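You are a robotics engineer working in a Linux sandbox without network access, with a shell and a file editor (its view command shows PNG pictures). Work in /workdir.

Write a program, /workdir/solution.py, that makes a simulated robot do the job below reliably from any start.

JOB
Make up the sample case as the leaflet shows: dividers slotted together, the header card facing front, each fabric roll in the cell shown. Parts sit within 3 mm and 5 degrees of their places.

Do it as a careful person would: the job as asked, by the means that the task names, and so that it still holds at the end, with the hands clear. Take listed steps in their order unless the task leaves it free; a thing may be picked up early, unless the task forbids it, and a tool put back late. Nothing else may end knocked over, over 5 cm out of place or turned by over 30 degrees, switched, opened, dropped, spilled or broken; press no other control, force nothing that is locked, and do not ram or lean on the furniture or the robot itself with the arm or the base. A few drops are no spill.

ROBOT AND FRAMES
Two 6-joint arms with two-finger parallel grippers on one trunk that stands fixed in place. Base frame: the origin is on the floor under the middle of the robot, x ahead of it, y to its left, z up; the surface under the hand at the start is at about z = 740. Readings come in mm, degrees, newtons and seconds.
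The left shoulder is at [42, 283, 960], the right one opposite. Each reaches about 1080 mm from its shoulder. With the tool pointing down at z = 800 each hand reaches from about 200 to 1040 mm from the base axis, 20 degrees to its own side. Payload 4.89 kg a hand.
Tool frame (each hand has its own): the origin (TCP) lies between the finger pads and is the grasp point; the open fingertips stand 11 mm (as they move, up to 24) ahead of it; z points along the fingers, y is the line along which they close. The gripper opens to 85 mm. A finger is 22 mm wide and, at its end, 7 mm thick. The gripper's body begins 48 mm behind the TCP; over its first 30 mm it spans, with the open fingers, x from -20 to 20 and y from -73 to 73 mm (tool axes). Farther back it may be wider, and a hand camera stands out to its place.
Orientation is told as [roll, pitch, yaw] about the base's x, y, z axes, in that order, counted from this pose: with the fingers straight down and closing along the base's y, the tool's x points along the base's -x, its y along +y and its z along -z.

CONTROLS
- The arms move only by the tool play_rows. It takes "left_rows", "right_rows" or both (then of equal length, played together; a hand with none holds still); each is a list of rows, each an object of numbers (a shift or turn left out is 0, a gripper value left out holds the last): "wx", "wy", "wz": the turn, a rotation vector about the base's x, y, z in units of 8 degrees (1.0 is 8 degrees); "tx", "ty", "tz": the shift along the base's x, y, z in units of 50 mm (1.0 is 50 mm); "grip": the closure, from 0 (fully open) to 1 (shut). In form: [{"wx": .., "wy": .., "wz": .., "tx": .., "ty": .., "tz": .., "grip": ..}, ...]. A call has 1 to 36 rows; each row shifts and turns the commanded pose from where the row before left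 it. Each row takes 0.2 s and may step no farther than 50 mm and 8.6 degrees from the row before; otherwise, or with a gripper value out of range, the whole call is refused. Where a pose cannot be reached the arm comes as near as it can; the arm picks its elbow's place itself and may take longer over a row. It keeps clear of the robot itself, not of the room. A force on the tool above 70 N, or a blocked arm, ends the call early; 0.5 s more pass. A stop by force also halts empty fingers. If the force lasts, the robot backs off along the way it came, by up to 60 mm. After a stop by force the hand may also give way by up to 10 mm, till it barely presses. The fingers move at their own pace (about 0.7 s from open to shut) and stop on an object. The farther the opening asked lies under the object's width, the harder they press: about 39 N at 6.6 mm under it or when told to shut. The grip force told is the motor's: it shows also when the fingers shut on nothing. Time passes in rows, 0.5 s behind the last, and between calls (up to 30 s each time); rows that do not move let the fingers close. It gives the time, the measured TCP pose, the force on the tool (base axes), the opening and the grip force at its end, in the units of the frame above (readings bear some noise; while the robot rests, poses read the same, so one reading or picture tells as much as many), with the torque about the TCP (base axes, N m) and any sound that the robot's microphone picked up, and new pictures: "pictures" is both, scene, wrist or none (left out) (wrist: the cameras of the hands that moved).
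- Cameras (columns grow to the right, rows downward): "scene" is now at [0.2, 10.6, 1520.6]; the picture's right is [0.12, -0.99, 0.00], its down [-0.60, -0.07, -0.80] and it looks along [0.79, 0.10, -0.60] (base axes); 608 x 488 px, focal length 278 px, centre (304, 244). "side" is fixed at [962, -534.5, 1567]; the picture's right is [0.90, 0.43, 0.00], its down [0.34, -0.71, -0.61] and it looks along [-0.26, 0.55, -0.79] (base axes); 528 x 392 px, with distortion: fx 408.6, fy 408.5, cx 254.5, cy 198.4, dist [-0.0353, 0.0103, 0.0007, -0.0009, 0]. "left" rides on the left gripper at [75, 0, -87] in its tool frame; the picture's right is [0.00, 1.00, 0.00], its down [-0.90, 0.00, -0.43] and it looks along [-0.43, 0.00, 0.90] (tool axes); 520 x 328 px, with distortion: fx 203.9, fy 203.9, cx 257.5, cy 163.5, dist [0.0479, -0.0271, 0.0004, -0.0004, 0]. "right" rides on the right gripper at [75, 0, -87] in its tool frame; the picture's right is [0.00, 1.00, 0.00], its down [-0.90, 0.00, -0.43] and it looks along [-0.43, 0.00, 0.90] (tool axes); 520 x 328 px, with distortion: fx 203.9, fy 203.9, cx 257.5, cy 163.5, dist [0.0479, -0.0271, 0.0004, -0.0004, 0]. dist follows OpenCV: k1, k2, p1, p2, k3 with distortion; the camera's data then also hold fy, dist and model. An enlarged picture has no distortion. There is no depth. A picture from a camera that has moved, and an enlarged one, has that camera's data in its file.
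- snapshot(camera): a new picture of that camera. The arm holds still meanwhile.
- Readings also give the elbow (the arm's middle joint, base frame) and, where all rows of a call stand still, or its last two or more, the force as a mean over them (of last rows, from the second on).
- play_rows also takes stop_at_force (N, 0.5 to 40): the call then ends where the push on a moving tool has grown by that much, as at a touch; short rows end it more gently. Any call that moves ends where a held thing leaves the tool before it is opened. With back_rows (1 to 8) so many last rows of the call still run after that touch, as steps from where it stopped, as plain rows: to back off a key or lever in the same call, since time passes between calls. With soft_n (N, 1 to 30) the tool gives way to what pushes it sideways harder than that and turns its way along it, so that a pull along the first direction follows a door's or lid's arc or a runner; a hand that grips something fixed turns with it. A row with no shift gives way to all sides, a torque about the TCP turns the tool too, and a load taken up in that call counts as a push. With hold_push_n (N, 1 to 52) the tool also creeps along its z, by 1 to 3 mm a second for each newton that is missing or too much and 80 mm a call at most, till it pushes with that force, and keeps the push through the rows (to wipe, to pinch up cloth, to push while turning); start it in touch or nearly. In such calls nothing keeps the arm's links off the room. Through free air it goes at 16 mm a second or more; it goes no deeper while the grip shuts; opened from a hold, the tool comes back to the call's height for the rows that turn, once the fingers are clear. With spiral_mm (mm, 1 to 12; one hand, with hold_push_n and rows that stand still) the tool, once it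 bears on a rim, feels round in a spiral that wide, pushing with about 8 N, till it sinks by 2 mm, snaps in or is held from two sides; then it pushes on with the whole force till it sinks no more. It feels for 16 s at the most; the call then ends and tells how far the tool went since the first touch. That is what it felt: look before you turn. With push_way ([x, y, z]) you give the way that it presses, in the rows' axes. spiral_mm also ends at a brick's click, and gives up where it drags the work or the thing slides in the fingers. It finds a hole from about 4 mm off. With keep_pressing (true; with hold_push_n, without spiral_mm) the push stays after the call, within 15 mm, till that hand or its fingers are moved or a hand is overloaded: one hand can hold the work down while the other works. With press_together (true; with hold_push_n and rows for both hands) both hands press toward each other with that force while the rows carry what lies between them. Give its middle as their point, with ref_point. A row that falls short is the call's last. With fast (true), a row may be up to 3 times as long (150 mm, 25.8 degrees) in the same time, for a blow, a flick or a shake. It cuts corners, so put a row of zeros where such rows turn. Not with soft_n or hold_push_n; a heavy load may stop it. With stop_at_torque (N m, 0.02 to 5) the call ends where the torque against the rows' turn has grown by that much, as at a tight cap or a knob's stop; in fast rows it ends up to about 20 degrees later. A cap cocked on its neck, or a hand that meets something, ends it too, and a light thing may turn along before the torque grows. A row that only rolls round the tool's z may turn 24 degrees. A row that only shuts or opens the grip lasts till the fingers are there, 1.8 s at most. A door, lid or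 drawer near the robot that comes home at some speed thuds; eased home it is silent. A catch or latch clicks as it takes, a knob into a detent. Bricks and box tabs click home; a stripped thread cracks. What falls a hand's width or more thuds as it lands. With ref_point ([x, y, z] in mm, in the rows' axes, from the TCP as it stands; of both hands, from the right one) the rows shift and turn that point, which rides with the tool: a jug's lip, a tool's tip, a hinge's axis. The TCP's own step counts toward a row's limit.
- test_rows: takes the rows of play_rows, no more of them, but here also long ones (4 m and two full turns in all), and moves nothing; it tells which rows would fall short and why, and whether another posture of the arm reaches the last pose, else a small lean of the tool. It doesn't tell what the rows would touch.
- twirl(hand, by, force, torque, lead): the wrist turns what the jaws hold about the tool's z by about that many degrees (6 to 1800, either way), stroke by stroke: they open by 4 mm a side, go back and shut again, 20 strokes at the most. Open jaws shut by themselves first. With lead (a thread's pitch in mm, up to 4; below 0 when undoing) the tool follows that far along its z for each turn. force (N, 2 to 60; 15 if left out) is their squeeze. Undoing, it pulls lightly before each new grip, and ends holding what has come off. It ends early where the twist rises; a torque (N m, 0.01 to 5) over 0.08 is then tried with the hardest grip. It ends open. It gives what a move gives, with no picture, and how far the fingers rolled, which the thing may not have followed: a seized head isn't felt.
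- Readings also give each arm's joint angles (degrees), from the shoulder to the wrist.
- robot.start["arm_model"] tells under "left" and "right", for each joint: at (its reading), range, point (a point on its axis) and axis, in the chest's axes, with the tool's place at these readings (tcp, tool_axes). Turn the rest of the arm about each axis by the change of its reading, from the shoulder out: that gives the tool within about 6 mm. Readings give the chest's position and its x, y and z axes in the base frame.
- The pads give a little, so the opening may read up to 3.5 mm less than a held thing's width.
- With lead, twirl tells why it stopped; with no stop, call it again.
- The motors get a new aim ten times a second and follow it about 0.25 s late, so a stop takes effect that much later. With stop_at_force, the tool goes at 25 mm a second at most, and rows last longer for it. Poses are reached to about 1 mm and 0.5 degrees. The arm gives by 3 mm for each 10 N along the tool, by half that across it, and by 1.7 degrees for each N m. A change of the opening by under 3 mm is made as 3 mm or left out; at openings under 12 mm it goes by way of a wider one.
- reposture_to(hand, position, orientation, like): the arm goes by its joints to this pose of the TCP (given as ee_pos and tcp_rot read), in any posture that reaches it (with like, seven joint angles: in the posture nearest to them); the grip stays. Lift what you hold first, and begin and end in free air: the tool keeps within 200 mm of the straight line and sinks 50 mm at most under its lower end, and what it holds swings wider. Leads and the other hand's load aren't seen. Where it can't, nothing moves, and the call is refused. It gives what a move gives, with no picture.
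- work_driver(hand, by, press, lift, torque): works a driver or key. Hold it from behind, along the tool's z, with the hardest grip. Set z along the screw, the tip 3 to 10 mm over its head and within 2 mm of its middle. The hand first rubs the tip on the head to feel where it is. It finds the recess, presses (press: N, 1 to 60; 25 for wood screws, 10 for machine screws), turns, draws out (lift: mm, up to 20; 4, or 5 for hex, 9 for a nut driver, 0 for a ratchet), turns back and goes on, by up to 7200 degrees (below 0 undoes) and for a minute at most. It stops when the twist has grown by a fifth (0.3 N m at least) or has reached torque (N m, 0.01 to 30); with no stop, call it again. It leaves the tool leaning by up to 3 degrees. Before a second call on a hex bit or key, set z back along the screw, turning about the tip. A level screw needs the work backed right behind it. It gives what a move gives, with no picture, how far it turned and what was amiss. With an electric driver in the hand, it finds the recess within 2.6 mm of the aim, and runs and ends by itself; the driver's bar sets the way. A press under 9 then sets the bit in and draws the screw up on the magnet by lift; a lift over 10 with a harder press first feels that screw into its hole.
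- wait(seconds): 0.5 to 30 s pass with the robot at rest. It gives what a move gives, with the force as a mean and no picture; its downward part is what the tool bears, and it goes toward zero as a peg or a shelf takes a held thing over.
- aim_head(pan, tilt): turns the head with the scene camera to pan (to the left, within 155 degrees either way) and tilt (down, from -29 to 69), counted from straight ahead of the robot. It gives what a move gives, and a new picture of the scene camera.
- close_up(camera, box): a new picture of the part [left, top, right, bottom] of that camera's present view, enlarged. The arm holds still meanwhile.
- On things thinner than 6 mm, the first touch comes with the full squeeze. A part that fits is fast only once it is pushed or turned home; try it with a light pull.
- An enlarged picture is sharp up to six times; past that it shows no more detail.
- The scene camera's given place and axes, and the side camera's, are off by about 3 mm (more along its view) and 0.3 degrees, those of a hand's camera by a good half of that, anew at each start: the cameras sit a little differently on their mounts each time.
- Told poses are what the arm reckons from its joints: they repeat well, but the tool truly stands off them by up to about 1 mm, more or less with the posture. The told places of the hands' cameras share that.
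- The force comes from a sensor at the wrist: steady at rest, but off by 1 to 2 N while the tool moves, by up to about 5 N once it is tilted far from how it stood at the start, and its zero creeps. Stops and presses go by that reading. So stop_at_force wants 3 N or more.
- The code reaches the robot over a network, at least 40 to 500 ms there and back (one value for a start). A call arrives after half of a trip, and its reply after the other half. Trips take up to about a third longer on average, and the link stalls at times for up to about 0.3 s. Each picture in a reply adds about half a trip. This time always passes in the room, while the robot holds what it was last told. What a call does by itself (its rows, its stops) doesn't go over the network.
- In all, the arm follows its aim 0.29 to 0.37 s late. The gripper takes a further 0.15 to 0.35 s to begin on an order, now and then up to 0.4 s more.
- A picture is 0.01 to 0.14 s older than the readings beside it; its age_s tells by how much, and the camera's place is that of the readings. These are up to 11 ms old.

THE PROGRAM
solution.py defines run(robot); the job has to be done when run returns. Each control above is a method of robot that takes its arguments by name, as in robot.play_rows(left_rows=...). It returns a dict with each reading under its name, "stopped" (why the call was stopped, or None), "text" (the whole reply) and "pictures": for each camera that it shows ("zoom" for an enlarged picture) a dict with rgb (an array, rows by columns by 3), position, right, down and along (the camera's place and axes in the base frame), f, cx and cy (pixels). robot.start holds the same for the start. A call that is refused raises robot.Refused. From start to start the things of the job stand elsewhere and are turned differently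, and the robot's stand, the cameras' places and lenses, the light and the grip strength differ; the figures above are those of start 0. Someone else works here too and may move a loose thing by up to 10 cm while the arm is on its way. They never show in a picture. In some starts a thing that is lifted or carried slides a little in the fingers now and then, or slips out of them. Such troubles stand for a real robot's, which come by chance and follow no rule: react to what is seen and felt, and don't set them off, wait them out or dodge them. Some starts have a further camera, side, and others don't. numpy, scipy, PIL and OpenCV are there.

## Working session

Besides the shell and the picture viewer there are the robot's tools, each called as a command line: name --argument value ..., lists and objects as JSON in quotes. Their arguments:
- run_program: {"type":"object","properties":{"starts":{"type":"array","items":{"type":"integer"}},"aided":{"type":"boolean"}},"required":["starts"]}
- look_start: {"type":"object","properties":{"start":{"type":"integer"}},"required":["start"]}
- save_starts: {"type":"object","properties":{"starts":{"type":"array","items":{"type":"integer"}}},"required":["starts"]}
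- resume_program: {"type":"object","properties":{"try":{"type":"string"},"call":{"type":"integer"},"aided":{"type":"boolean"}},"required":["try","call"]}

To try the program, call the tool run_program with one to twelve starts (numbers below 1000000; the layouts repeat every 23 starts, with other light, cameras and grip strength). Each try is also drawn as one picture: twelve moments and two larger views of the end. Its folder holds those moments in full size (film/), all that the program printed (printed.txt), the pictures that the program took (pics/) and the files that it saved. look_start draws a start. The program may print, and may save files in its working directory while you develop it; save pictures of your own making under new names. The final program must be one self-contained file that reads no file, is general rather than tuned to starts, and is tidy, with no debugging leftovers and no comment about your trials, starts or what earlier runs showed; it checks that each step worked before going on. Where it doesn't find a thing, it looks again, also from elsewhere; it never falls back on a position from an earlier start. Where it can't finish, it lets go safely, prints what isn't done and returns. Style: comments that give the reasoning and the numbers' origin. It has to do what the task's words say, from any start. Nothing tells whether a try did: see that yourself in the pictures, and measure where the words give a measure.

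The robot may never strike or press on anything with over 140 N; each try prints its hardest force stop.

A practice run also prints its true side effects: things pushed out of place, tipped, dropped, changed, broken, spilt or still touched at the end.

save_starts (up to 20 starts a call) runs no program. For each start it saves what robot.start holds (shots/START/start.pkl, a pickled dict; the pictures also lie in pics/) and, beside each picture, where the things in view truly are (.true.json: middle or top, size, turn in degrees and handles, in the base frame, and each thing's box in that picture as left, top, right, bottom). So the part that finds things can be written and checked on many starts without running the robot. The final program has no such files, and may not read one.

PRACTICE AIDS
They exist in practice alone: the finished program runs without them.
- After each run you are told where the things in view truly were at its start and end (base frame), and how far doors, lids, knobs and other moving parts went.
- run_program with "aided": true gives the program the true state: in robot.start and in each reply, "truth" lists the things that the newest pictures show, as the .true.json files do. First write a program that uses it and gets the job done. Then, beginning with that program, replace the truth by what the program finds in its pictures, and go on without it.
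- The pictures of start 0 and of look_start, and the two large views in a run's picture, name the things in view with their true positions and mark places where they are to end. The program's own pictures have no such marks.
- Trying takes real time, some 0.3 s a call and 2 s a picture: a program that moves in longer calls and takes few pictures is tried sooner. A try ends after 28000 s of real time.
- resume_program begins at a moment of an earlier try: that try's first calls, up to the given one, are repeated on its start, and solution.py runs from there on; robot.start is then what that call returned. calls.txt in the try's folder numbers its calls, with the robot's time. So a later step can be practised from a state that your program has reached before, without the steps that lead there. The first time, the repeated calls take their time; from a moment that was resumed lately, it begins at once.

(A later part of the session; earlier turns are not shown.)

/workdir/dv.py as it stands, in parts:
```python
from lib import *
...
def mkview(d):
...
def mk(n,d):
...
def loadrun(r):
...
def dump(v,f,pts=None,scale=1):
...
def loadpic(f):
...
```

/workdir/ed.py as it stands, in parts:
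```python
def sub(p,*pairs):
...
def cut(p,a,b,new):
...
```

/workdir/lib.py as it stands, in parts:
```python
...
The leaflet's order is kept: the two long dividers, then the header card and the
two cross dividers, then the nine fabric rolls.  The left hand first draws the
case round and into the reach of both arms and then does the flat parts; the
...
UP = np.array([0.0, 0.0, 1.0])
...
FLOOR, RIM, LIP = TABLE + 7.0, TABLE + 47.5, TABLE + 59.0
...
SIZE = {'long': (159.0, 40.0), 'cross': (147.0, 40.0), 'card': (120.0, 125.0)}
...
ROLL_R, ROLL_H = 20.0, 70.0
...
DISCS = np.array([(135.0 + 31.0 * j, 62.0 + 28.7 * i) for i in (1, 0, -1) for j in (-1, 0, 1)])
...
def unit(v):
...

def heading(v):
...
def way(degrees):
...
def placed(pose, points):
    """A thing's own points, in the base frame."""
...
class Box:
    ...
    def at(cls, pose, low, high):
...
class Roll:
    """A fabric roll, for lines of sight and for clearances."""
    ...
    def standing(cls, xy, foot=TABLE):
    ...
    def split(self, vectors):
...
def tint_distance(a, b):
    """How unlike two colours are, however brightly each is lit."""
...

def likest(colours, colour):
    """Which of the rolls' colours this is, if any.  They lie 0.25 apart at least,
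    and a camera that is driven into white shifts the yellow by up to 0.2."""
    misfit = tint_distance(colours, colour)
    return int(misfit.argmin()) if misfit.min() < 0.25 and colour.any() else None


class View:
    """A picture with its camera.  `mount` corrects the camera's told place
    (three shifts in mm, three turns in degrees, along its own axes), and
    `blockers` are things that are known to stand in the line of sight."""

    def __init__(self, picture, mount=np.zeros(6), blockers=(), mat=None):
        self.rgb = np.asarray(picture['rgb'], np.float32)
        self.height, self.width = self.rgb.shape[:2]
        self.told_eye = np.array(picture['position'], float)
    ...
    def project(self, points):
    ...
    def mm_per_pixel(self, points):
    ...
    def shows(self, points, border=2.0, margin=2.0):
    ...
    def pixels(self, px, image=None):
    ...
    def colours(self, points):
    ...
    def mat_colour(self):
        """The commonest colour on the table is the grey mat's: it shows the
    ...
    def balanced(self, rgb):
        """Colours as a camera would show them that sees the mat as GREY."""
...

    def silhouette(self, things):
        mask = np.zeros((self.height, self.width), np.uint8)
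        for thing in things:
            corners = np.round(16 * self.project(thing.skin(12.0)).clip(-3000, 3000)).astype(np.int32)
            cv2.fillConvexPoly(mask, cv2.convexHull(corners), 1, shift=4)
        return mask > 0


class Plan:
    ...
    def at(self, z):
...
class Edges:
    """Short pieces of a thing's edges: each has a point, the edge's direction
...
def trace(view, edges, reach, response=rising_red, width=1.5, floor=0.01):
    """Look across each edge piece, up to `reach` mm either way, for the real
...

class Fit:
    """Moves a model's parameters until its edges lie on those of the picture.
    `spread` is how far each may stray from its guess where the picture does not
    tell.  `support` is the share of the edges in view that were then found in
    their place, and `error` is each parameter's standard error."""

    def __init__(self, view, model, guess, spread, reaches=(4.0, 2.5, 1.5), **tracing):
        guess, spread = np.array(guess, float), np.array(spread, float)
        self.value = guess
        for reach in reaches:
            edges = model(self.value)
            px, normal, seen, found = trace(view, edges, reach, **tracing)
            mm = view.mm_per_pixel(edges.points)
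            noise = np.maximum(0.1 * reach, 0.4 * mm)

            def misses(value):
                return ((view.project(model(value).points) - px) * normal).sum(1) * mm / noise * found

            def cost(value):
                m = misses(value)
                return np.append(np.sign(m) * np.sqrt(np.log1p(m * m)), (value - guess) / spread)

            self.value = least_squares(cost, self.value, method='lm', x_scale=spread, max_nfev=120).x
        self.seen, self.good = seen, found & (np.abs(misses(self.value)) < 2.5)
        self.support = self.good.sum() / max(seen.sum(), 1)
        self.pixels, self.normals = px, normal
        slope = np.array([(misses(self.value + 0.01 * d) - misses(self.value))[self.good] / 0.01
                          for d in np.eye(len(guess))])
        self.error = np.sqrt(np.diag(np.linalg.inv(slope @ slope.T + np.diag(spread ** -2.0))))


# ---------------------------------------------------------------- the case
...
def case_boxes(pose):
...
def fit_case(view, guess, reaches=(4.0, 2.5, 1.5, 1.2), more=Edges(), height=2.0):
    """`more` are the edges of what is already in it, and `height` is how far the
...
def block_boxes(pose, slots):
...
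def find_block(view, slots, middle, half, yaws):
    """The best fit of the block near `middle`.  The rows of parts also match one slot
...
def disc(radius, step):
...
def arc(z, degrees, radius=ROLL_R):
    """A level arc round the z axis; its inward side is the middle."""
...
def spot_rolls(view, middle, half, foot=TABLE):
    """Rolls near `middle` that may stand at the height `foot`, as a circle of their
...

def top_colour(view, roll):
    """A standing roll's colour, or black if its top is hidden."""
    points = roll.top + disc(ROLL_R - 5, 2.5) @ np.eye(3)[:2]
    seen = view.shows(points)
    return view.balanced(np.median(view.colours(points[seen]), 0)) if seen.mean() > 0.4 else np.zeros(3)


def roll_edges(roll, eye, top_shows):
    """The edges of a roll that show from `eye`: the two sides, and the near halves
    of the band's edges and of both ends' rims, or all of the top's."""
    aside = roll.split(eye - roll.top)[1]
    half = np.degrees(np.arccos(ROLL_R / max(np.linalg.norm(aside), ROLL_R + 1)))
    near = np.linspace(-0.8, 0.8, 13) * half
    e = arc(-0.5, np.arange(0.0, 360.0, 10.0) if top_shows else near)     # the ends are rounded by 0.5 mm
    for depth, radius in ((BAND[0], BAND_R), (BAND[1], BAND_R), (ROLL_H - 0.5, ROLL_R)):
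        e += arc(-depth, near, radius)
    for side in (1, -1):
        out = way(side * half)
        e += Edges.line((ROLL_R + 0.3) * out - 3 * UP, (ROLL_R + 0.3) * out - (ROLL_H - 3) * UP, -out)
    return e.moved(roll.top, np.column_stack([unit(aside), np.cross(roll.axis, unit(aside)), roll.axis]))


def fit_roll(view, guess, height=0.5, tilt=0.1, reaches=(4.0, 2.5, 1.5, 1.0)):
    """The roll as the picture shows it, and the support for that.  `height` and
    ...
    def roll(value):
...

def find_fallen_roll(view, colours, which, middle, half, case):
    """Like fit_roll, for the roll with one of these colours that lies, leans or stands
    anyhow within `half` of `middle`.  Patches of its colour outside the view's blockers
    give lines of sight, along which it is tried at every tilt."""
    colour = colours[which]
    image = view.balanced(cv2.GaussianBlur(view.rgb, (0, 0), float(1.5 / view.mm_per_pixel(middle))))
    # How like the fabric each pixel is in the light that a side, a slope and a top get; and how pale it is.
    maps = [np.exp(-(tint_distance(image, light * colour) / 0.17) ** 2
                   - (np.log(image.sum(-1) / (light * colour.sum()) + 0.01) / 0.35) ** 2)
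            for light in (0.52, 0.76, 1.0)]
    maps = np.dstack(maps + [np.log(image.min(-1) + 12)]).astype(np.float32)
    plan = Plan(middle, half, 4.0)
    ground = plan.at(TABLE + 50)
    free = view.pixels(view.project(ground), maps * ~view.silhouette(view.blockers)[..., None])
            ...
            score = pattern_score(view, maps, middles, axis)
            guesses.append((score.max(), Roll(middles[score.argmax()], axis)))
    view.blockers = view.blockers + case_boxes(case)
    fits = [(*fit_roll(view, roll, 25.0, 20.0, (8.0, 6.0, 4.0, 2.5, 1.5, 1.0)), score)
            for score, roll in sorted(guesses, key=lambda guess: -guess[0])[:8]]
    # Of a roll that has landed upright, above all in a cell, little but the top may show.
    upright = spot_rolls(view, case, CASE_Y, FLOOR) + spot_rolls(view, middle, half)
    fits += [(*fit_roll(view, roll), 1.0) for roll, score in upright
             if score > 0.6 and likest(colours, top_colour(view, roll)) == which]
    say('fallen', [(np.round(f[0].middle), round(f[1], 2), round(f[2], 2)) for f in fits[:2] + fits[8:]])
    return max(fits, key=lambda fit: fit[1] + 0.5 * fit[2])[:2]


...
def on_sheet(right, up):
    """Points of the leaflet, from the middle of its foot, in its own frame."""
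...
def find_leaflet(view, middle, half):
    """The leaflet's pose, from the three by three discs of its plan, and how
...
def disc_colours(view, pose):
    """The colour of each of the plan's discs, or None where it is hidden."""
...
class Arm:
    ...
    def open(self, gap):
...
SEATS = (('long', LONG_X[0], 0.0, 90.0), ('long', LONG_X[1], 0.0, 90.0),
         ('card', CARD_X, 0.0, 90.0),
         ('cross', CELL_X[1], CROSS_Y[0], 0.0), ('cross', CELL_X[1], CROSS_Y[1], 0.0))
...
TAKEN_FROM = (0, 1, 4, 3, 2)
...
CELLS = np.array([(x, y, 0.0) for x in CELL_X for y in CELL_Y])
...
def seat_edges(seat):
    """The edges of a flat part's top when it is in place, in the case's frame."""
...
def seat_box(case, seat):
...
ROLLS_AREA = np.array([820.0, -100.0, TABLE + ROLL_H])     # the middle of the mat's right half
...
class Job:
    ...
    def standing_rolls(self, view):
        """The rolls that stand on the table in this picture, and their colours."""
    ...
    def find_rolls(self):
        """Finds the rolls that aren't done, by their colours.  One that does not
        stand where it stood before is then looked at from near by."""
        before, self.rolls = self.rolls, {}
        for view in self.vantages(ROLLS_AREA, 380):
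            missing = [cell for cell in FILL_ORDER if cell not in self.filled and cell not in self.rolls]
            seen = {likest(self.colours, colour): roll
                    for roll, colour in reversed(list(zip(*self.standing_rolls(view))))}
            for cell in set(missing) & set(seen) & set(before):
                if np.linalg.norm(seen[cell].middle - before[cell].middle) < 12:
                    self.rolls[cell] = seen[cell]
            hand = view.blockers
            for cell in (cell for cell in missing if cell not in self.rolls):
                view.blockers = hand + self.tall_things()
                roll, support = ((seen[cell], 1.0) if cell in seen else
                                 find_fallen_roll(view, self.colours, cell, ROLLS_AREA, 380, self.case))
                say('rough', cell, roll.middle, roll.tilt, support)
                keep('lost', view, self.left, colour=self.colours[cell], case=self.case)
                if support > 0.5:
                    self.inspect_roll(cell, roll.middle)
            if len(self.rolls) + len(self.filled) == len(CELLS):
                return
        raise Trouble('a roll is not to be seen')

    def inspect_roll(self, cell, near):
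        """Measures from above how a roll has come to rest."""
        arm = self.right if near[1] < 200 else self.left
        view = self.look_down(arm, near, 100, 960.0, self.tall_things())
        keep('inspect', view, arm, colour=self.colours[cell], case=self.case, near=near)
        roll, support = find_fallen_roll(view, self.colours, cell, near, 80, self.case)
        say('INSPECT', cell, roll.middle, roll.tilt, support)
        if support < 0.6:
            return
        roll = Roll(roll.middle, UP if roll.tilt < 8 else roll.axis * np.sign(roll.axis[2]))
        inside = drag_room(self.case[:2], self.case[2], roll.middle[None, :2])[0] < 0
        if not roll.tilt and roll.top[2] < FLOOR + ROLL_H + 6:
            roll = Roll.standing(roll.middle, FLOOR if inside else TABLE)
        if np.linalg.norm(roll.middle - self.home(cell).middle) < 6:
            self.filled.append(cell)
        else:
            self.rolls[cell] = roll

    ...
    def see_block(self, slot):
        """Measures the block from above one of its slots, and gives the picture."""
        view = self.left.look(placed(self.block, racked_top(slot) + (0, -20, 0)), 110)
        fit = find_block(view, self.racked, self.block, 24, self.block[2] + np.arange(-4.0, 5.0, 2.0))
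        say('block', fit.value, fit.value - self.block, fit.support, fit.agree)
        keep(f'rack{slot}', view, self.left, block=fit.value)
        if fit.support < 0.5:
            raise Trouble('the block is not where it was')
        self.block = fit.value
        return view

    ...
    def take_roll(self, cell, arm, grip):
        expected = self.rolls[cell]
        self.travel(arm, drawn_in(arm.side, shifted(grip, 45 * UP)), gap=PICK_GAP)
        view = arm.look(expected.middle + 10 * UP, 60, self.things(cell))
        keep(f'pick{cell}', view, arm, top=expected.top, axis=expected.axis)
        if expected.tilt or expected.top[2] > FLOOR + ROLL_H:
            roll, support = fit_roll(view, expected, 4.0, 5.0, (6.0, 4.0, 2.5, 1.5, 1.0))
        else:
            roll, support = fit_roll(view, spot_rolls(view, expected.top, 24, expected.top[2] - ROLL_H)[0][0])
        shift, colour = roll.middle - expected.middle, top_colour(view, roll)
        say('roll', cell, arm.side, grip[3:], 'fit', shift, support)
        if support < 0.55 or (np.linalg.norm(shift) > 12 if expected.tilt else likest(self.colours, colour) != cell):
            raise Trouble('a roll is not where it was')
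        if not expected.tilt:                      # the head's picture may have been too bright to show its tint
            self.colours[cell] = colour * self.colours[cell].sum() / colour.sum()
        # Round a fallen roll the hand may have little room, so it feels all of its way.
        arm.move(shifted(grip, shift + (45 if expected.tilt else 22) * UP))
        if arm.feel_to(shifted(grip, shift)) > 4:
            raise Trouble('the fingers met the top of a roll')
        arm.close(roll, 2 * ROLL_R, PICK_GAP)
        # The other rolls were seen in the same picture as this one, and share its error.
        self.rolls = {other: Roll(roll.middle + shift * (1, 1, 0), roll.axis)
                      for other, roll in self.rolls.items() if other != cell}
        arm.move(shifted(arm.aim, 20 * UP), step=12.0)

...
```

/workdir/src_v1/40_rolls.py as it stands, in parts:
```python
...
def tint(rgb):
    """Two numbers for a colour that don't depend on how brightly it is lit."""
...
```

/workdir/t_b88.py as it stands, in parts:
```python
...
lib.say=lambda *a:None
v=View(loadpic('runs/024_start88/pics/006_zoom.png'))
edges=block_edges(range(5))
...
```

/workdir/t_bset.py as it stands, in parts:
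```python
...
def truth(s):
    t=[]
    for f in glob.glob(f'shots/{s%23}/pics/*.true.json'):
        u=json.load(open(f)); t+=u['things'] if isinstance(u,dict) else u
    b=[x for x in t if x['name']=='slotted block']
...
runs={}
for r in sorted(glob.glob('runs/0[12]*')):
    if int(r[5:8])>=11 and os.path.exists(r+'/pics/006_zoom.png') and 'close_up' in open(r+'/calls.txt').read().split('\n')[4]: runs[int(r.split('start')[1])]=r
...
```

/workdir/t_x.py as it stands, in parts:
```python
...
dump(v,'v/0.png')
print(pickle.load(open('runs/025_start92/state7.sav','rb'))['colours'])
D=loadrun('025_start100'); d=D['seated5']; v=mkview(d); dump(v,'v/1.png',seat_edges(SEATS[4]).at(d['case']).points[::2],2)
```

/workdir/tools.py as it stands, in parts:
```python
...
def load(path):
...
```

View /workdir/v/a.png

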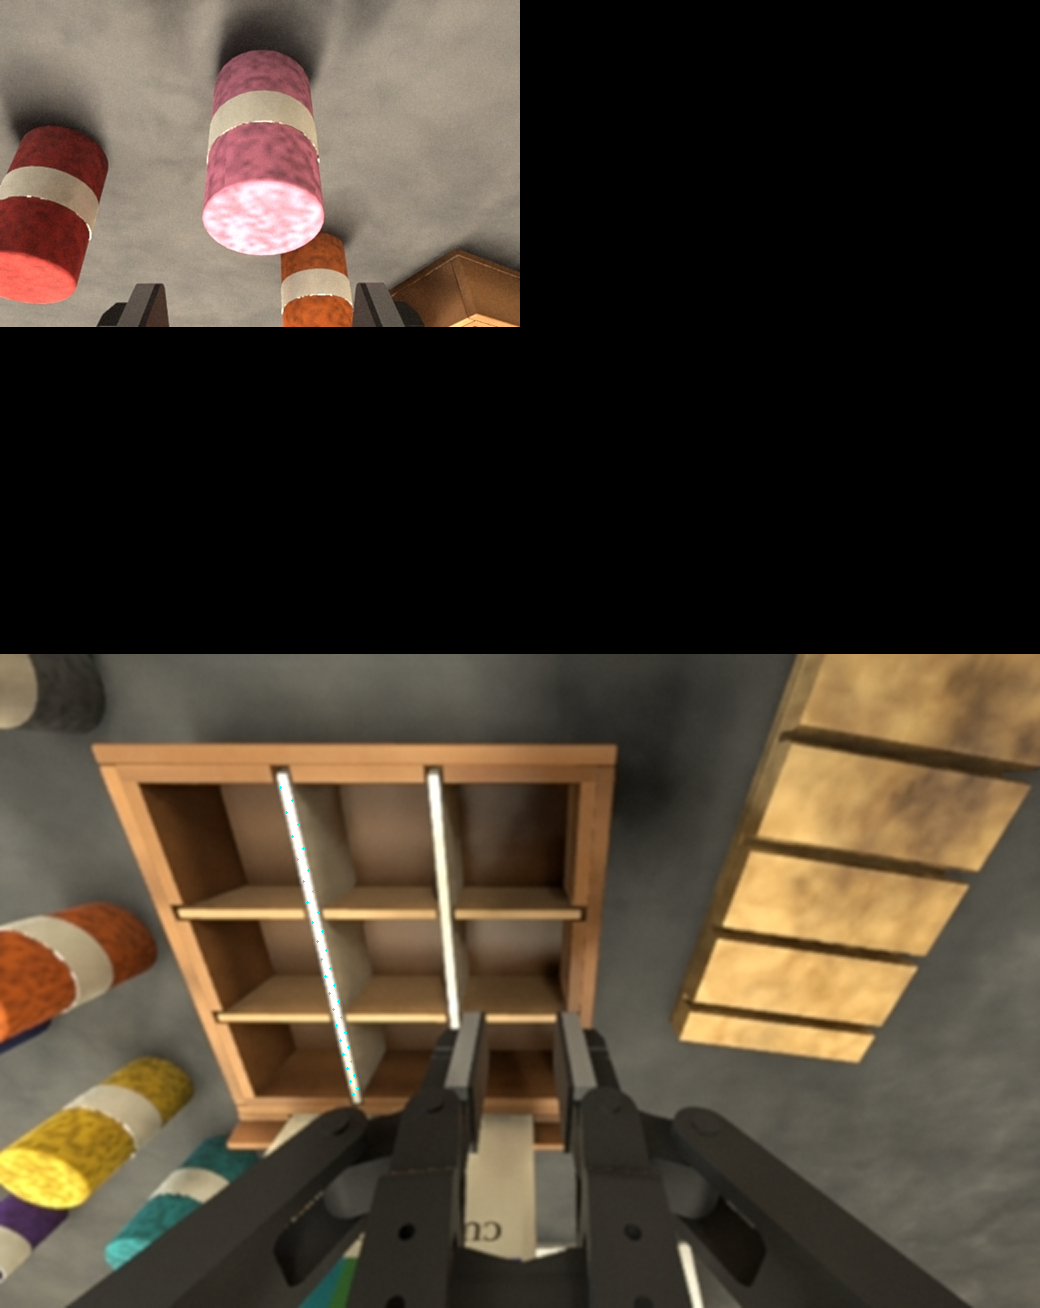

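```bash
cd /workdir; cat > /tmp/e.py <<'E'
from ed import *
cut('20_view.py','def likest(','class View:','')
sub('20_view.py','''    def silhouette(self, things):''','''    def misfits(self, colours, colour):
        """How unlike a balanced colour of this picture each of `colours` would look in
        it.  A bright camera cuts the strongest channels off at white."""
        white = np.maximum(self.balanced(254.0), colour)
        k = np.argmin(colour / white)
        return tint_distance(np.minimum(colours * colour[k] / colours[:, k, None], white), colour)

    def silhouette(self, things):''')
cut('40_rolls.py','def top_colour(','def roll_edges(','''def roll_colour(view, roll):
    """The colour of a standing roll's top, or black if that is hidden.  Where a bright
    camera drives the top into white, the shaded side under it gives the tint."""
    top = roll.top + disc(ROLL_R - 5, 2.5) @ np.eye(3)[:2]
    if view.shows(top).mean() < 0.4:
        return np.zeros(3)
    colour, toward = np.median(view.colours(top[view.shows(top)]), 0), unit(view.eye - roll.top)
    side = np.vstack([arc(-depth, heading(toward) + np.arange(-45, 46, 5)).points for depth in (5, 8, 11)]) + roll.top
    side = side[view.shows(side)]
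    if colour.max() > 245 and toward[2] < 0.9 and len(side) > 20:
        shaded = np.median(view.colours(side), 0)
        colour = shaded * (colour / shaded)[colour.argmin()]
    return view.balanced(colour)


def likest(view, colours, roll):
    """Which of the rolls' colours a standing roll has, if any.  They lie 0.25 apart at least."""
    colour = roll_colour(view, roll)
    misfit = view.misfits(colours, colour)
    return int(misfit.argmin()) if misfit.min() < 0.25 and colour.any() else None


''')
sub('40_rolls.py','likest(colours, top_colour(view, roll))','likest(view, colours, roll)')
E
python3 /tmp/e.py; ./build.sh x_dbg.py x_check.py; grep -n "top_colour\|likest" src/70_job.py
cat > t_col.py <<'E'
from dv import *
import lib, multiprocessing as mp
lib.say=lambda *a:None
def truth(s):
    for f in sorted(glob.glob(f'shots/{s%23}/pics/*.true.json'),key=lambda f:'scene' not in f):
        u=json.load(open(f)); u=u['things'] if isinstance(u,dict) else u
        r=[x['centre'][:2] for x in u if x['name']=='fabric roll']
        if len(r)==9: return np.array(r)
runs={}
for r in sorted(glob.glob('runs/0[12]*')):
    if int(r[5:8])>=23 and os.path.exists(r+'/state7.sav'): runs[int(r.split('start')[1])]=r
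def old_top(view,roll):
    p=roll.top+disc(15,2.5)@np.eye(3)[:2]; return view.balanced(np.median(view.colours(p),0))
def swap_margin(cost):
    return min(cost[i,j]+cost[j,i]-cost[i,i]-cost[j,j] for i in range(9) for j in range(i))
def one(s):
    r=runs[s]; st=pickle.load(open(r+'/state7.sav','rb'))
    rolls=[Roll(st['rolls'][k][1]['middle']) for k in range(9)]
    zs=sorted(glob.glob(r+'/pics/*_zoom.png'))
    v=View(loadpic(zs[2])); C=np.array([roll_colour(v,x) for x in rolls]); O=np.array([old_top(v,x) for x in rolls])
    l=View(loadpic(zs[3])); leaf=find_leaflet(l,placed(st['leaflet'],on_sheet(*DISCS[4])),40)[0]
    l.blockers=case_boxes(st['case'])+block_boxes(st['block'],range(5))+rolls
    discs=disc_colours(l,leaf)
    new=np.array([np.zeros(9) if d is None else l.misfits(C,d) for d in discs]); old=np.array([np.zeros(9) if d is None else tint_distance(O,d) for d in discs])
    line=f'{s} mat {v.mat[0]:.0f} clip {(np.abs(C-O).max(1)>0).sum()} disc old {np.diag(old).max():.2f} {swap_margin(old):.2f} new {np.diag(new).max():.2f} {swap_margin(new):.2f}'
    D=loadrun(r[5:]); own=[];mar=[]
    for k in range(9):
        if f'pick{k}' in D:
            d=D[f'pick{k}']; w=mkview(d); roll,sup=fit_roll(w,spot_rolls(w,d['top'],24)[0][0])
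            if sup>0.7:
                m=w.misfits(C,roll_colour(w,roll)); own.append(m[k]); mar.append(np.delete(m,k).min()-m[k])
    if own: line+=f' | pick mat {w.mat[0]:.0f} own {max(own):.2f} margin {min(mar):.2f}'
    if 'final' in D:
        d=D['final']; w=mkview(d); own=[];mar=[]; homes=[Roll.standing(placed(d['case'],c),FLOOR) for c in CELLS]; hand=[b for b in w.blockers if isinstance(b,Box)]
        for k in range(9):
            w.blockers=hand+homes[:k]+homes[k+1:]
            m=w.misfits(C,roll_colour(w,homes[k])); own.append(m[k]); mar.append(np.delete(m,k).min()-m[k])
        line+=f' | final own {max(own):.2f} ({np.argmax(own)}) margin {min(mar):.2f} ({np.argmin(mar)})'
    return line
with mp.Pool(2) as p: print(*p.map(one,list(runs)),sep='\n')
E
OMP_NUM_THREADS=1 python3 t_col.py
```

```text
153:        return rolls, np.array([top_colour(view, roll) for roll in rolls])
182:            seen = {likest(self.colours, colour): roll
576:        shift, colour = roll.middle - expected.middle, top_colour(view, roll)
578:        if support < 0.55 or (np.linalg.norm(shift) > 12 if expected.tilt else likest(self.colours, colour) != cell):
662:        say('set', cell, off @ turn('z', self.case[2])[:2, :2], support, tint_distance(top_colour(view, roll), self.colours[cell]))
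663:        if support < 0.55 or likest(self.colours, top_colour(view, roll)) != cell:
54 mat 111 clip 2 disc old 0.28 0.37 new 0.15 0.45 | pick mat 100 own 0.14 margin 0.13 | final own 0.11 (3) margin 0.14 (6)
70 mat 103 clip 0 disc old 0.16 0.21 new 0.20 0.16 | pick mat 70 own 0.09 margin 0.20 | final own 0.08 (3) margin 0.24 (3)
71 mat 113 clip 1 disc old 0.25 0.41 new 0.11 0.47 | pick mat 77 own 0.12 margin 0.21 | final own 0.12 (3) margin 0.20 (3)
72 mat 107 clip 0 disc old 0.14 0.52 new 0.18 0.45 | pick mat 82 own 0.06 margin 0.21 | final own 0.05 (8) margin 0.23 (6)
73 mat 106 clip 2 disc old 0.26 0.40 new 0.15 0.46 | pick mat 89 own 0.20 margin 0.12 | final own 0.20 (3) margin 0.14 (3)
74 mat 95 clip 0 disc old 0.17 0.49 new 0.22 0.43 | pick mat 84 own 0.07 margin 0.19 | final own 0.07 (3) margin 0.22 (6)
75 mat 92 clip 0 disc old 0.15 0.52 new 0.21 0.45 | pick mat 86 own 0.04 margin 0.26 | final own 0.06 (7) margin 0.27 (7)
76 mat 89 clip 0 disc old 0.17 0.20 new 0.21 0.21 | pick mat 102 own 0.11 margin 0.14 | final own 0.12 (3) margin 0.07 (3)
77 mat 73 clip 0 disc old 0.19 0.49 new 0.22 0.45 | pick mat 97 own 0.05 margin 0.20 | final own 0.07 (3) margin 0.17 (6)
78 mat 97 clip 0 disc old 0.15 0.21 new 0.21 0.17 | pick mat 84 own 0.08 margin 0.20 | final own 0.07 (3) margin 0.25 (3)
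79 mat 115 clip 3 disc old 0.31 0.34 new 0.11 0.53 | pick mat 98 own 0.10 margin 0.17 | final own 0.12 (8) margin 0.11 (3)
80 mat 91 clip 0 disc old 0.13 0.52 new 0.20 0.42 | pick mat 77 own 0.01 margin 0.27 | final own 0.07 (8) margin 0.26 (8)
81 mat 82 clip 0 disc old 0.14 0.53 new 0.18 0.48 | pick mat 86 own 0.03 margin 0.26 | final own 0.07 (3) margin 0.26 (3)
82 mat 86 clip 0 disc old 0.21 0.45 new 0.26 0.39 | pick mat 115 own 0.13 margin 0.10 | final own 0.06 (3) margin 0.23 (3)
83 mat 105 clip 0 disc old 0.23 0.43 new 0.30 0.35 | pick mat 87 own 0.15 margin 0.12 | final own 0.13 (3) margin 0.14 (6)
84 mat 87 clip 0 disc old 0.11 0.57 new 0.17 0.49 | pick mat 78 own 0.02 margin 0.31 | final own 0.03 (7) margin 0.30 (6)
85 mat 100 clip 0 disc old 0.15 0.51 new 0.20 0.44 | pick mat 65 own 0.07 margin 0.27 | final own 0.06 (3) margin 0.27 (8)
86 mat 86 clip 0 disc old 0.16 0.48 new 0.21 0.43 | pick mat 107 own 0.13 margin 0.11 | final own 0.04 (0) margin 0.17 (6)
87 mat 109 clip 0 disc old 0.26 0.36 new 0.33 0.30 | pick mat 89 own 0.33 margin 0.08 | final own 0.20 (3) margin 0.13 (3)
88 mat 117 clip 2 disc old 0.29 0.35 new 0.17 0.41 | pick mat 117 own 0.22 margin 0.05 | final own 0.11 (3) margin 0.12 (6)
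89 mat 112 clip 1 disc old 0.30 0.31 new 0.21 0.37 | pick mat 100 own 0.23 margin 0.04 | final own 0.12 (8) margin 0.02 (6)
90 mat 86 clip 0 disc old 0.15 0.51 new 0.19 0.45 | pick mat 98 own 0.11 margin 0.13 | final own 0.11 (6) margin 0.05 (6)
100 mat 93 clip 0 disc old 0.17 0.48 new 0.21 0.43
101 mat 79 clip 0 disc old 0.15 0.25 new 0.21 0.21 | pick mat 80 own 0.05 margin 0.15 | final own 0.05 (3) margin 0.22 (6)
91 mat 100 clip 0 disc old 0.16 0.48 new 0.21 0.42 | pick mat 94 own 0.05 margin 0.19 | final own 0.09 (3) margin 0.24 (3)
92 mat 110 clip 0 disc old 0.28 0.36 new 0.35 0.29 | pick mat 139 own 0.27 margin 0.07
93 mat 98 clip 0 disc old 0.15 0.23 new 0.19 0.23 | pick mat 82 own 0.06 margin 0.23 | final own 0.07 (3) margin 0.26 (3)
94 mat 112 clip 1 disc old 0.21 0.45 new 0.13 0.46 | pick mat 88 own 0.05 margin 0.15 | final own 0.09 (3) margin 0.20 (6)
95 mat 105 clip 0 disc old 0.18 0.46 new 0.23 0.40 | pick mat 82 own 0.11 margin 0.21 | final own 0.07 (3) margin 0.22 (6)
96 mat 98 clip 0 disc old 0.16 0.50 new 0.21 0.44 | pick mat 91 own 0.10 margin 0.20 | final own 0.09 (3) margin 0.19 (6)
97 mat 107 clip 1 disc old 0.23 0.43 new 0.15 0.46 | pick mat 100 own 0.10 margin 0.18 | final own 0.16 (3) margin 0.11 (3)
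98 mat 101 clip 0 disc old 0.19 0.44 new 0.24 0.38
99 mat 107 clip 1 disc old 0.28 0.20 new 0.14 0.14 | pick mat 94 own 0.22 margin 0.06 | final own 0.13 (3) margin 0.17 (3)
```

```bash
cd /workdir; cat > t_col2.py <<'E'
from dv import *
import lib, multiprocessing as mp
lib.say=lambda *a:None
runs={}
for r in sorted(glob.glob('runs/0[12]*')):
    if int(r[5:8])>=23 and os.path.exists(r+'/state7.sav'): runs[int(r.split('start')[1])]=r
def both(view,roll):
    top=roll.top+disc(15,2.5)@np.eye(3)[:2]; toward=unit(view.eye-roll.top)
    side = np.vstack([arc(-depth, heading(toward) + np.arange(-45, 46, 5)).points for depth in (5, 8, 11)]) + roll.top
    c=view.colours(top); o=np.argsort(c.sum(1))
    return np.median(c,0),np.median(view.colours(side),0),c[o[:len(o)//6]].mean(0)
def one(s):
    r=runs[s]; st=pickle.load(open(r+'/state7.sav','rb'))
    rolls=[Roll(st['rolls'][k][1]['middle']) for k in range(9)]
    zs=sorted(glob.glob(r+'/pics/*_zoom.png'))
    v=View(loadpic(zs[2])); out=dict(head=np.array([both(v,x) for x in rolls]),hmat=v.mat_colour())
    l=View(loadpic(zs[3])); leaf=find_leaflet(l,placed(st['leaflet'],on_sheet(*DISCS[4])),40)[0]
    l.blockers=case_boxes(st['case'])+block_boxes(st['block'],range(5))+rolls
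    out['discs']=np.array([np.full(3,np.nan) if d is None else d*l.mat/90 for d in disc_colours(l,leaf)]); out['lmat']=l.mat
    D=loadrun(r[5:]); out['pick']=np.full((9,3,3),np.nan); out['final']=np.full((9,3,3),np.nan); out['mat']=np.full(3,np.nan)
    for k in range(9):
        if f'pick{k}' in D:
            d=D[f'pick{k}']; w=mkview(d); roll,sup=fit_roll(w,spot_rolls(w,d['top'],24)[0][0]); out['mat']=w.mat
            if sup>0.7: out['pick'][k]=both(w,roll)
    if 'final' in D:
        d=D['final']; w=mkview(d); out['final']=np.array([both(w,Roll.standing(placed(d['case'],c),FLOOR)) for c in CELLS])
    return s,out
with mp.Pool(2) as p: R=dict(p.map(one,list(runs)))
pickle.dump(R,open('v/col.pkl','wb'))
np.set_printoptions(precision=0)
for s in (84,80,87,92,89,79,82,99):
    o=R[s]; print(s,'head mat',o['hmat'],'yel',*o['head'][3][:2],'disc',o['discs'][3],'pink',*o['head'][6][:2],o['discs'][6]); print('   hand mat',o['mat'],'yel',*o['pick'][3][:2],'pink',*o['pick'][6][:2],'final',o['final'][3][0],o['final'][6][0])
E
OMP_NUM_THREADS=1 python3 t_col2.py
```

```text
84 head mat [87. 85. 79.] yel [211. 176.  56.] [130. 100.  26.] disc [164. 130.  34.] pink [202. 126. 138.] [139.  78.  86.] [165.  91.  97.]
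   hand mat [78. 75. 66.] yel [211. 171.  52.] [136. 105.  28.] pink [166.  99. 106.] [141.  79.  85.] final [207. 169.  51.] [198. 118. 125.]
80 head mat [91. 89. 79.] yel [223. 186.  58.] [126.  95.  24.] disc [164. 130.  32.] pink [215. 133. 142.] [121.  68.  73.] [166.  91.  94.]
   hand mat [77. 74. 66.] yel [207. 167.  52.] [119.  88.  23.] pink [213. 129. 138.] [135.  77.  86.] final [204. 165.  50.] [197. 117. 125.]
87 head mat [109. 109. 101.] yel [236. 214.  86.] [142. 109.  29.] disc [182. 150.  42.] pink [230. 157. 172.] [130.  79.  85.] [181. 106. 115.]
   hand mat [89. 89. 82.] yel [254. 231.  83.] [151. 120.  35.] pink [236. 155. 170.] [160.  95. 109.] final [217. 184.  60.] [182. 113. 124.]
92 head mat [110. 100.  87.] yel [243. 201.  74.] [132.  95.  23.] disc [193. 143.  35.] pink [241. 148. 154.] [115.  59.  62.] [192. 101. 101.]
   hand mat [139. 129. 115.] yel [254. 254. 110.] [211. 160.  45.] pink [254. 221. 232.] [186. 104. 115.] final [nan nan nan] [nan nan nan]
89 head mat [112. 117. 113.] yel [247. 233. 102.] [148. 123.  36.] disc [193. 163.  47.] pink [242. 175. 198.] [140.  88. 101.] [196. 118. 132.]
   hand mat [100. 101.  93.] yel [227. 197.  67.] [169. 143.  40.] pink [246. 167. 184.] [157.  96. 108.] final [254. 236.  87.] [252. 174. 189.]
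79 head mat [115. 106. 100.] yel [251. 221.  95.] [167. 130.  39.] disc [217. 166.  48.] pink [250. 166. 184.] [159.  87. 100.] [217. 120. 133.]
   hand mat [98. 90. 83.] yel [253. 210.  74.] [144. 110.  29.] pink [254. 171. 188.] [176.  98. 109.] final [235. 191.  66.] [219. 131. 143.]
82 head mat [86. 86. 81.] yel [211. 184.  65.] [138. 112.  30.] disc [150. 123.  32.] pink [206. 136. 151.] [149.  89. 101.] [151.  87.  95.]
   hand mat [115. 115. 109.] yel [239. 210.  78.] [161. 131.  37.] pink [253. 174. 194.] [183. 111. 126.] final [227. 202.  77.] [213. 136. 153.]
99 head mat [107. 107. 100.] yel [248. 225.  94.] [158. 127.  37.] disc [204. 168.  49.] pink [237. 158. 176.] [137.  80.  90.] [204. 121. 134.]
   hand mat [94. 88. 81.] yel [242. 197.  71.] [151. 114.  31.] pink [253. 158. 171.] [154.  84.  94.] final [235. 189.  66.] [212. 125. 137.]
```

```bash
cd /workdir; cat > t_col3.py <<'E'
from dv import *
R=pickle.load(open('v/col.pkl','rb'))
def td(a,b,off):
    r=np.log(a+off)-np.log(b+off); return np.linalg.norm(r-r.mean(-1,keepdims=True),axis=-1)
def stats(name,pairs,off=12):
    own=[];mar=[]
    for C,X in pairs:
        M=np.array([td(C,x,off) for x in X]); own.append(np.diag(M)); mar.append(np.min(M+9*np.eye(9),1)-np.diag(M))
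    print(f'{name:28s} own max',np.nanmax(own,0),'margin min',np.nanmin(mar,0))
def b(c,m): return c/m*90
for off in (12,):
  for k,nm,g in ((0,'top',1),(1,'side',1.6),(2,'dark',1.1)):
    H={s:b(o['head'][:,k],o['hmat'])*g for s,o in R.items()}
    stats(nm+' vs discs',[(H[s],b(o['discs'],o['lmat'])*1.25) for s,o in R.items()],off)
    stats(nm+' vs pick',[(H[s],b(o['pick'][:,k],o['mat'])*g) for s,o in R.items()],off)
    stats(nm+' vs final top',[(H[s],b(o['final'][:,0],o['mat'])) for s,o in R.items()],off)
    stats(nm+' vs final dark',[(H[s],b(o['final'][:,2],o['mat'])*1.1) for s,o in R.items()],off)
    stats(nm+' vs pick dark',[(H[s],b(o['pick'][:,2],o['mat'])*1.1) for s,o in R.items()],off)
r=np.array([o['head'][:,1].sum(1)/o['head'][:,0].sum(1) for o in R.values()]); print('side/top head',np.percentile(r,[0,5,50,95,100]))
r=np.array([o['pick'][:,1].sum(1)/o['pick'][:,0].sum(1) for o in R.values()]); print('side/top pick',np.nanpercentile(r,[0,5,50,95,100]))
E
python3 t_col3.py
```

```text
top vs discs                 own max [0.04 0.04 0.07 0.34 0.07 0.05 0.16 0.13 0.19] margin min [0.33 0.3  0.17 0.06 0.36 0.36 0.13 0.23 0.18]
top vs pick                  own max [0.04 0.04 0.03 0.2  0.03 0.05 0.24 0.03 0.06] margin min [ 0.34  0.29  0.23  0.14  0.35  0.35 -0.15  0.29  0.24]
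top vs final top             own max [0.06 0.04 0.04 0.19 0.03 0.05 0.08 0.06 0.1 ] margin min [0.32 0.3  0.23 0.13 0.34 0.36 0.22 0.27 0.22]
top vs final dark            own max [0.08 0.06 0.04 0.25 0.04 0.09 0.1  0.05 0.11] margin min [0.28 0.26 0.22 0.09 0.35 0.32 0.24 0.27 0.22]
top vs pick dark             own max [0.09 0.06 0.03 0.2  0.05 0.12 0.16 0.07 0.08] margin min [ 0.27  0.27  0.23  0.1   0.3   0.28 -0.03  0.27  0.23]
side vs discs                own max [0.08 0.07 0.05 0.09 0.05 0.13 0.06 0.07 0.15] margin min [0.31 0.31 0.27 0.24 0.37 0.29 0.31 0.35 0.21]
side vs pick                 own max [0.12 0.1  0.06 0.12 0.12 0.12 0.08 0.09 0.09] margin min [0.32 0.26 0.29 0.27 0.28 0.33 0.27 0.32 0.24]
side vs final top            own max [0.1  0.1  0.06 0.29 0.08 0.11 0.12 0.13 0.18] margin min [0.3  0.24 0.31 0.08 0.31 0.31 0.13 0.22 0.13]
side vs final dark           own max [0.12 0.13 0.05 0.21 0.09 0.16 0.08 0.16 0.21] margin min [0.25 0.18 0.3  0.12 0.3  0.27 0.2  0.17 0.13]
side vs pick dark            own max [0.13 0.11 0.05 0.42 0.12 0.18 0.28 0.18 0.24] margin min [ 0.24  0.23  0.3  -0.03  0.24  0.24 -0.15  0.09  0.06]
dark vs discs                own max [0.04 0.04 0.06 0.2  0.05 0.09 0.11 0.1  0.11] margin min [0.33 0.32 0.21 0.16 0.38 0.33 0.21 0.26 0.24]
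dark vs pick                 own max [0.09 0.08 0.03 0.27 0.08 0.17 0.2  0.11 0.17] margin min [ 0.25  0.26  0.27  0.05  0.26  0.23 -0.07  0.21  0.14]
dark vs final top            own max [0.07 0.07 0.02 0.33 0.06 0.1  0.08 0.05 0.12] margin min [0.32 0.29 0.28 0.03 0.3  0.3  0.18 0.29 0.23]
dark vs final dark           own max [0.08 0.08 0.03 0.23 0.05 0.14 0.07 0.09 0.14] margin min [0.28 0.24 0.27 0.09 0.32 0.27 0.26 0.25 0.17]
dark vs pick dark            own max [0.09 0.08 0.03 0.27 0.08 0.17 0.2  0.11 0.17] margin min [ 0.25  0.26  0.27  0.05  0.26  0.23 -0.07  0.21  0.14]
side/top head [0.28 0.36 0.54 0.65 0.69]
side/top pick [0.3  0.46 0.58 0.7  0.82]
```

```bash
cd /workdir; cp lib.py /tmp/lib_old.py; cat > /tmp/e.py <<'E'
from ed import *
cut('40_rolls.py','def roll_colour(','def roll_edges(','''def roll_colour(view, roll):
    """A standing roll's colour, as bright as its top, or black if that is hidden.  The
    light drives a yellow or pink top toward white, so the tint is taken from the
    shaded side, where that shows."""
    top = roll.top + disc(ROLL_R - 5, 2.5) @ np.eye(3)[:2]
    if view.shows(top).mean() < 0.4:
        return np.zeros(3)
    colour, toward = np.median(view.colours(top[view.shows(top)]), 0), unit(view.eye - roll.top)
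    side = np.vstack([arc(-depth, heading(toward) + np.arange(-45, 46, 5)).points for depth in (5, 8, 11)])
    side = roll.top + side[view.shows(roll.top + side)]
    if toward[2] < 0.9 and len(side) > 20:
        shaded = np.median(view.colours(side), 0) + 1
        colour = shaded * colour.sum() / shaded.sum()
    return view.balanced(colour)


def looks_like(view, roll, colour):
    """Whether a standing roll may have this colour.  From straight above only its top
    shows, whose tint is off by up to 0.3 even if the camera cuts no channel off at white."""
    seen = roll_colour(view, roll)
    white = np.maximum(view.balanced(254.0), seen)
    weakest = np.argmin(seen / white)
    return seen.any() and tint_distance(np.minimum(colour * seen[weakest] / colour[weakest], white), seen) < 0.35


''')
cut('20_view.py','    def misfits(','    def silhouette(','')
sub('40_rolls.py','likest(view, colours, roll) == which','looks_like(view, roll, colour)',
'def find_fallen_roll(view, colours, which, middle, half, case):','def find_fallen_roll(view, colour, middle, half, case):',
'''for the roll with one of these colours that lies, leans or stands
    anyhow within''','''for the roll with this colour that lies, leans or stands anyhow
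    within''','''    colour = colours[which]
''','')
sub('70_job.py','np.array([top_colour(view, roll) for roll in rolls])','np.array([roll_colour(view, roll) for roll in rolls])',
'''            seen = {likest(self.colours, colour): roll
                    for roll, colour in reversed(list(zip(*self.standing_rolls(view))))}
''','''            seen = {}
            for roll, colour in zip(*self.standing_rolls(view)):
                misfits = tint_distance(self.colours, colour)
                if misfits.min() < 0.25 and colour.any():      # no two rolls are more alike than that
                    seen.setdefault(int(misfits.argmin()), roll)
''',
'find_fallen_roll(view, self.colours, cell, ROLLS_AREA','find_fallen_roll(view, self.colours[cell], ROLLS_AREA',
'find_fallen_roll(view, self.colours, cell, near','find_fallen_roll(view, self.colours[cell], near',
'''        shift, colour = roll.middle - expected.middle, top_colour(view, roll)
''','''        shift = roll.middle - expected.middle
        same = np.linalg.norm(shift) < 12 if expected.tilt else looks_like(view, roll, self.colours[cell])
''',
'''        if support < 0.55 or (np.linalg.norm(shift) > 12 if expected.tilt else likest(self.colours, colour) != cell):
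''','''        if support < 0.55 or not same:
''',
'''        if not expected.tilt:                      # the head's picture may have been too bright to show its tint
            self.colours[cell] = colour * self.colours[cell].sum() / colour.sum()
''','',
'tint_distance(top_colour(view, roll), self.colours[cell]))','tint_distance(roll_colour(view, roll), self.colours[cell]))',
'likest(self.colours, top_colour(view, roll)) != cell:','not looks_like(view, roll, self.colours[cell]):')
cut('20_view.py','class Fit:',None,'''class Fit:
    """Moves a model's parameters until its edges lie on those of the picture.
    `spread` is how far each may stray from its guess where the picture does not
    tell.  `support` is the share of the edges in view that were then found in
    their place, and `error` is each parameter's standard error.  A blurred camera
    makes bright faces swell, so that is fitted too, in pixels."""

    def __init__(self, view, model, guess, spread, reaches=(4.0, 2.5, 1.5), response=rising_red):
        guess, spread = np.append(guess, 0.0), np.append(spread, 0.5 if response is rising_red else 0.001)
        best = guess
        for reach in reaches:
            edges = model(best[:-1])
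            px, normal, seen, found = trace(view, edges, reach, response)
            mm = view.mm_per_pixel(edges.points)
            weight = found * mm / np.maximum(0.1 * reach, 0.4 * mm)

            def misses(x):
                return (((view.project(model(x[:-1]).points) - px) * normal).sum(1) - x[-1]) * weight

            def cost(x):
                m = misses(x)
                return np.append(np.sign(m) * np.sqrt(np.log1p(m * m)), (x - guess) / spread)

            best = least_squares(cost, best, method='lm', x_scale=spread, max_nfev=150).x
        self.value, self.pixels, self.normals = best[:-1], px + best[-1] * normal, normal
        self.swell = best[-1]
        self.seen, self.good = seen, found & (np.abs(misses(best)) < 2.5)
        self.support = self.good.sum() / max(seen.sum(), 1)
        slope = np.array([(misses(best + 0.01 * d) - misses(best))[self.good] / 0.01 for d in np.eye(len(best))])
        self.error = np.sqrt(np.diag(np.linalg.inv(slope @ slope.T + np.diag(spread ** -2.0))))[:-1]
''')
E
python3 /tmp/e.py; ./build.sh x_dbg.py x_check.py
cat > t_swell.py <<'E'
from dv import *
import lib, multiprocessing as mp, sys
sys.path.insert(0,'/tmp'); import lib_old
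lib.say=lambda *a:None
def one(r):
    D=loadrun(r[5:]); out={}
    for n in range(1,6):
        if f'seated{n}' not in D: continue
        d=D[f'seated{n}']; v=mkview(d); seat=SEATS[n-1]; kind,x,y,turned=seat
        edges=seat_edges(seat); share=(edges.points-(x,y,0))@way(turned)/SIZE[kind][0]+0.5
        def model(heights):
            return Edges(edges.points + np.outer(heights[0] + share * (heights[1] - heights[0]), UP), edges.along, edges.inward).at(d['case'])
        a,b=lib_old.Fit(v,model,(0,0),(6.,6.),(3.,1.5,1.)),Fit(v,model,(0,0),(6.,6.),(3.,1.5,1.))
        out[kind+str(n)]=(a.support,b.support,b.swell,*a.value,*b.value)
    for slot in range(5):
        if f'rack{slot}' not in D: continue
        d=D[f'rack{slot}']; v=mkview(d); slots=sorted(TAKEN_FROM[TAKEN_FROM.index(slot):]); B=d['block']
        a,b=[m.find_block(v,slots,B,14,B[2]+np.arange(-2.,3,2)) for m in (lib_old,lib)]
        out[f'rack{slot}']=(a.support,b.support,b.swell,*(b.value-a.value),0)
    for k in ('seated2','seated5','final'):
        if k not in D: continue
        d=D[k]; v=mkview(d); v.blockers=v.blockers+([seat_box(d['case'],SEATS[2])] if k!='seated2' else []); more=sum((seat_edges(s) for s in (SEATS[:2] if k=='seated2' else SEATS) if s[0]!='card'),Edges())
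        a,b=[m.fit_case(v,d['case'],more=more,height=0.1) for m in (lib_old,lib)]
        out['case'+k]=(a.support,b.support,b.swell,*(b.value-a.value))
    return out
rs=sorted(glob.glob('runs/02[45]_*')); rs=[r for r in rs if r not in('runs/024_start88','runs/025_start98')]
with mp.Pool(2) as p: R=p.map(one,rs)
for k in R[0]:
    A=np.array([o[k] for o in R if k in o]); print(f'{k:12s} min',A.min(0)[:2],'mean',A.mean(0),'sd',A.std(0)[2:],'max',np.abs(A).max(0)[2:])
E
OMP_NUM_THREADS=1 python3 t_swell.py
```

```text
long1        min [1. 1.] mean [1.   1.   0.26 0.55 0.57 0.5  0.54] sd [0.1  0.45 0.44 0.44 0.45] max [0.44 1.31 1.2  1.18 1.2 ]
long2        min [1. 1.] mean [1.   1.   0.26 0.39 0.09 0.34 0.06] sd [0.1  0.36 0.49 0.32 0.47] max [0.45 0.99 1.12 0.81 1.01]
card3        min [0.74 0.85] mean [0.96 0.97 0.13 0.53 1.27 0.52 1.18] sd [0.14 0.45 0.53 0.46 0.57] max [0.51 1.53 2.1  1.53 2.09]
cross4       min [0.9 1. ] mean [1.   1.   0.33 0.44 0.5  0.41 0.66] sd [0.12 0.4  0.52 0.33 0.41] max [0.58 1.62 1.72 1.42 1.44]
cross5       min [0.57 1.  ] mean [0.98 1.   0.35 0.6  0.72 0.58 0.81] sd [0.12 0.59 0.47 0.46 0.45] max [0.6  1.58 1.81 1.26 1.59]
rack0        min [0.71 0.77] mean [0.83 0.88 0.48 0.03 0.27 0.   0.  ] sd [0.1  0.1  0.09 0.04 0.  ] max [0.68 0.2  0.43 0.09 0.  ]
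rack1        min [0.7  0.75] mean [0.86 0.93 0.41 0.03 0.28 0.02 0.  ] sd [0.09 0.08 0.09 0.04 0.  ] max [0.57 0.21 0.45 0.12 0.  ]
rack2        min [0.61 0.87] mean [0.82 0.95 0.47 0.06 0.27 0.01 0.  ] sd [0.09 0.14 0.07 0.03 0.  ] max [0.66 0.41 0.4  0.07 0.  ]
rack3        min [0.68 0.89] mean [ 0.86  0.95  0.46 -0.01  0.29  0.01  0.  ] sd [0.11 0.1  0.09 0.04 0.  ] max [0.67 0.22 0.51 0.14 0.  ]
rack4        min [0.57 0.75] mean [ 0.8   0.84  0.37 -0.02  0.29 -0.01  0.  ] sd [0.11 0.22 0.14 0.07 0.  ] max [0.63 0.74 0.64 0.15 0.  ]
caseseated2  min [0.85 0.85] mean [ 0.96  0.97  0.1   0.08  0.02 -0.   -0.02] sd [0.11 0.11 0.03 0.02 0.03] max [0.33 0.38 0.09 0.05 0.09]
caseseated5  min [0.86 0.93] mean [ 0.96  0.98  0.12  0.03 -0.01  0.01  0.05] sd [0.1  0.03 0.03 0.01 0.06] max [0.37 0.15 0.13 0.03 0.2 ]
casefinal    min [0.89 0.91] mean [ 0.96  0.96  0.07  0.01  0.01  0.   -0.02] sd [0.08 0.03 0.02 0.01 0.03] max [0.25 0.07 0.06 0.03 0.11]
```

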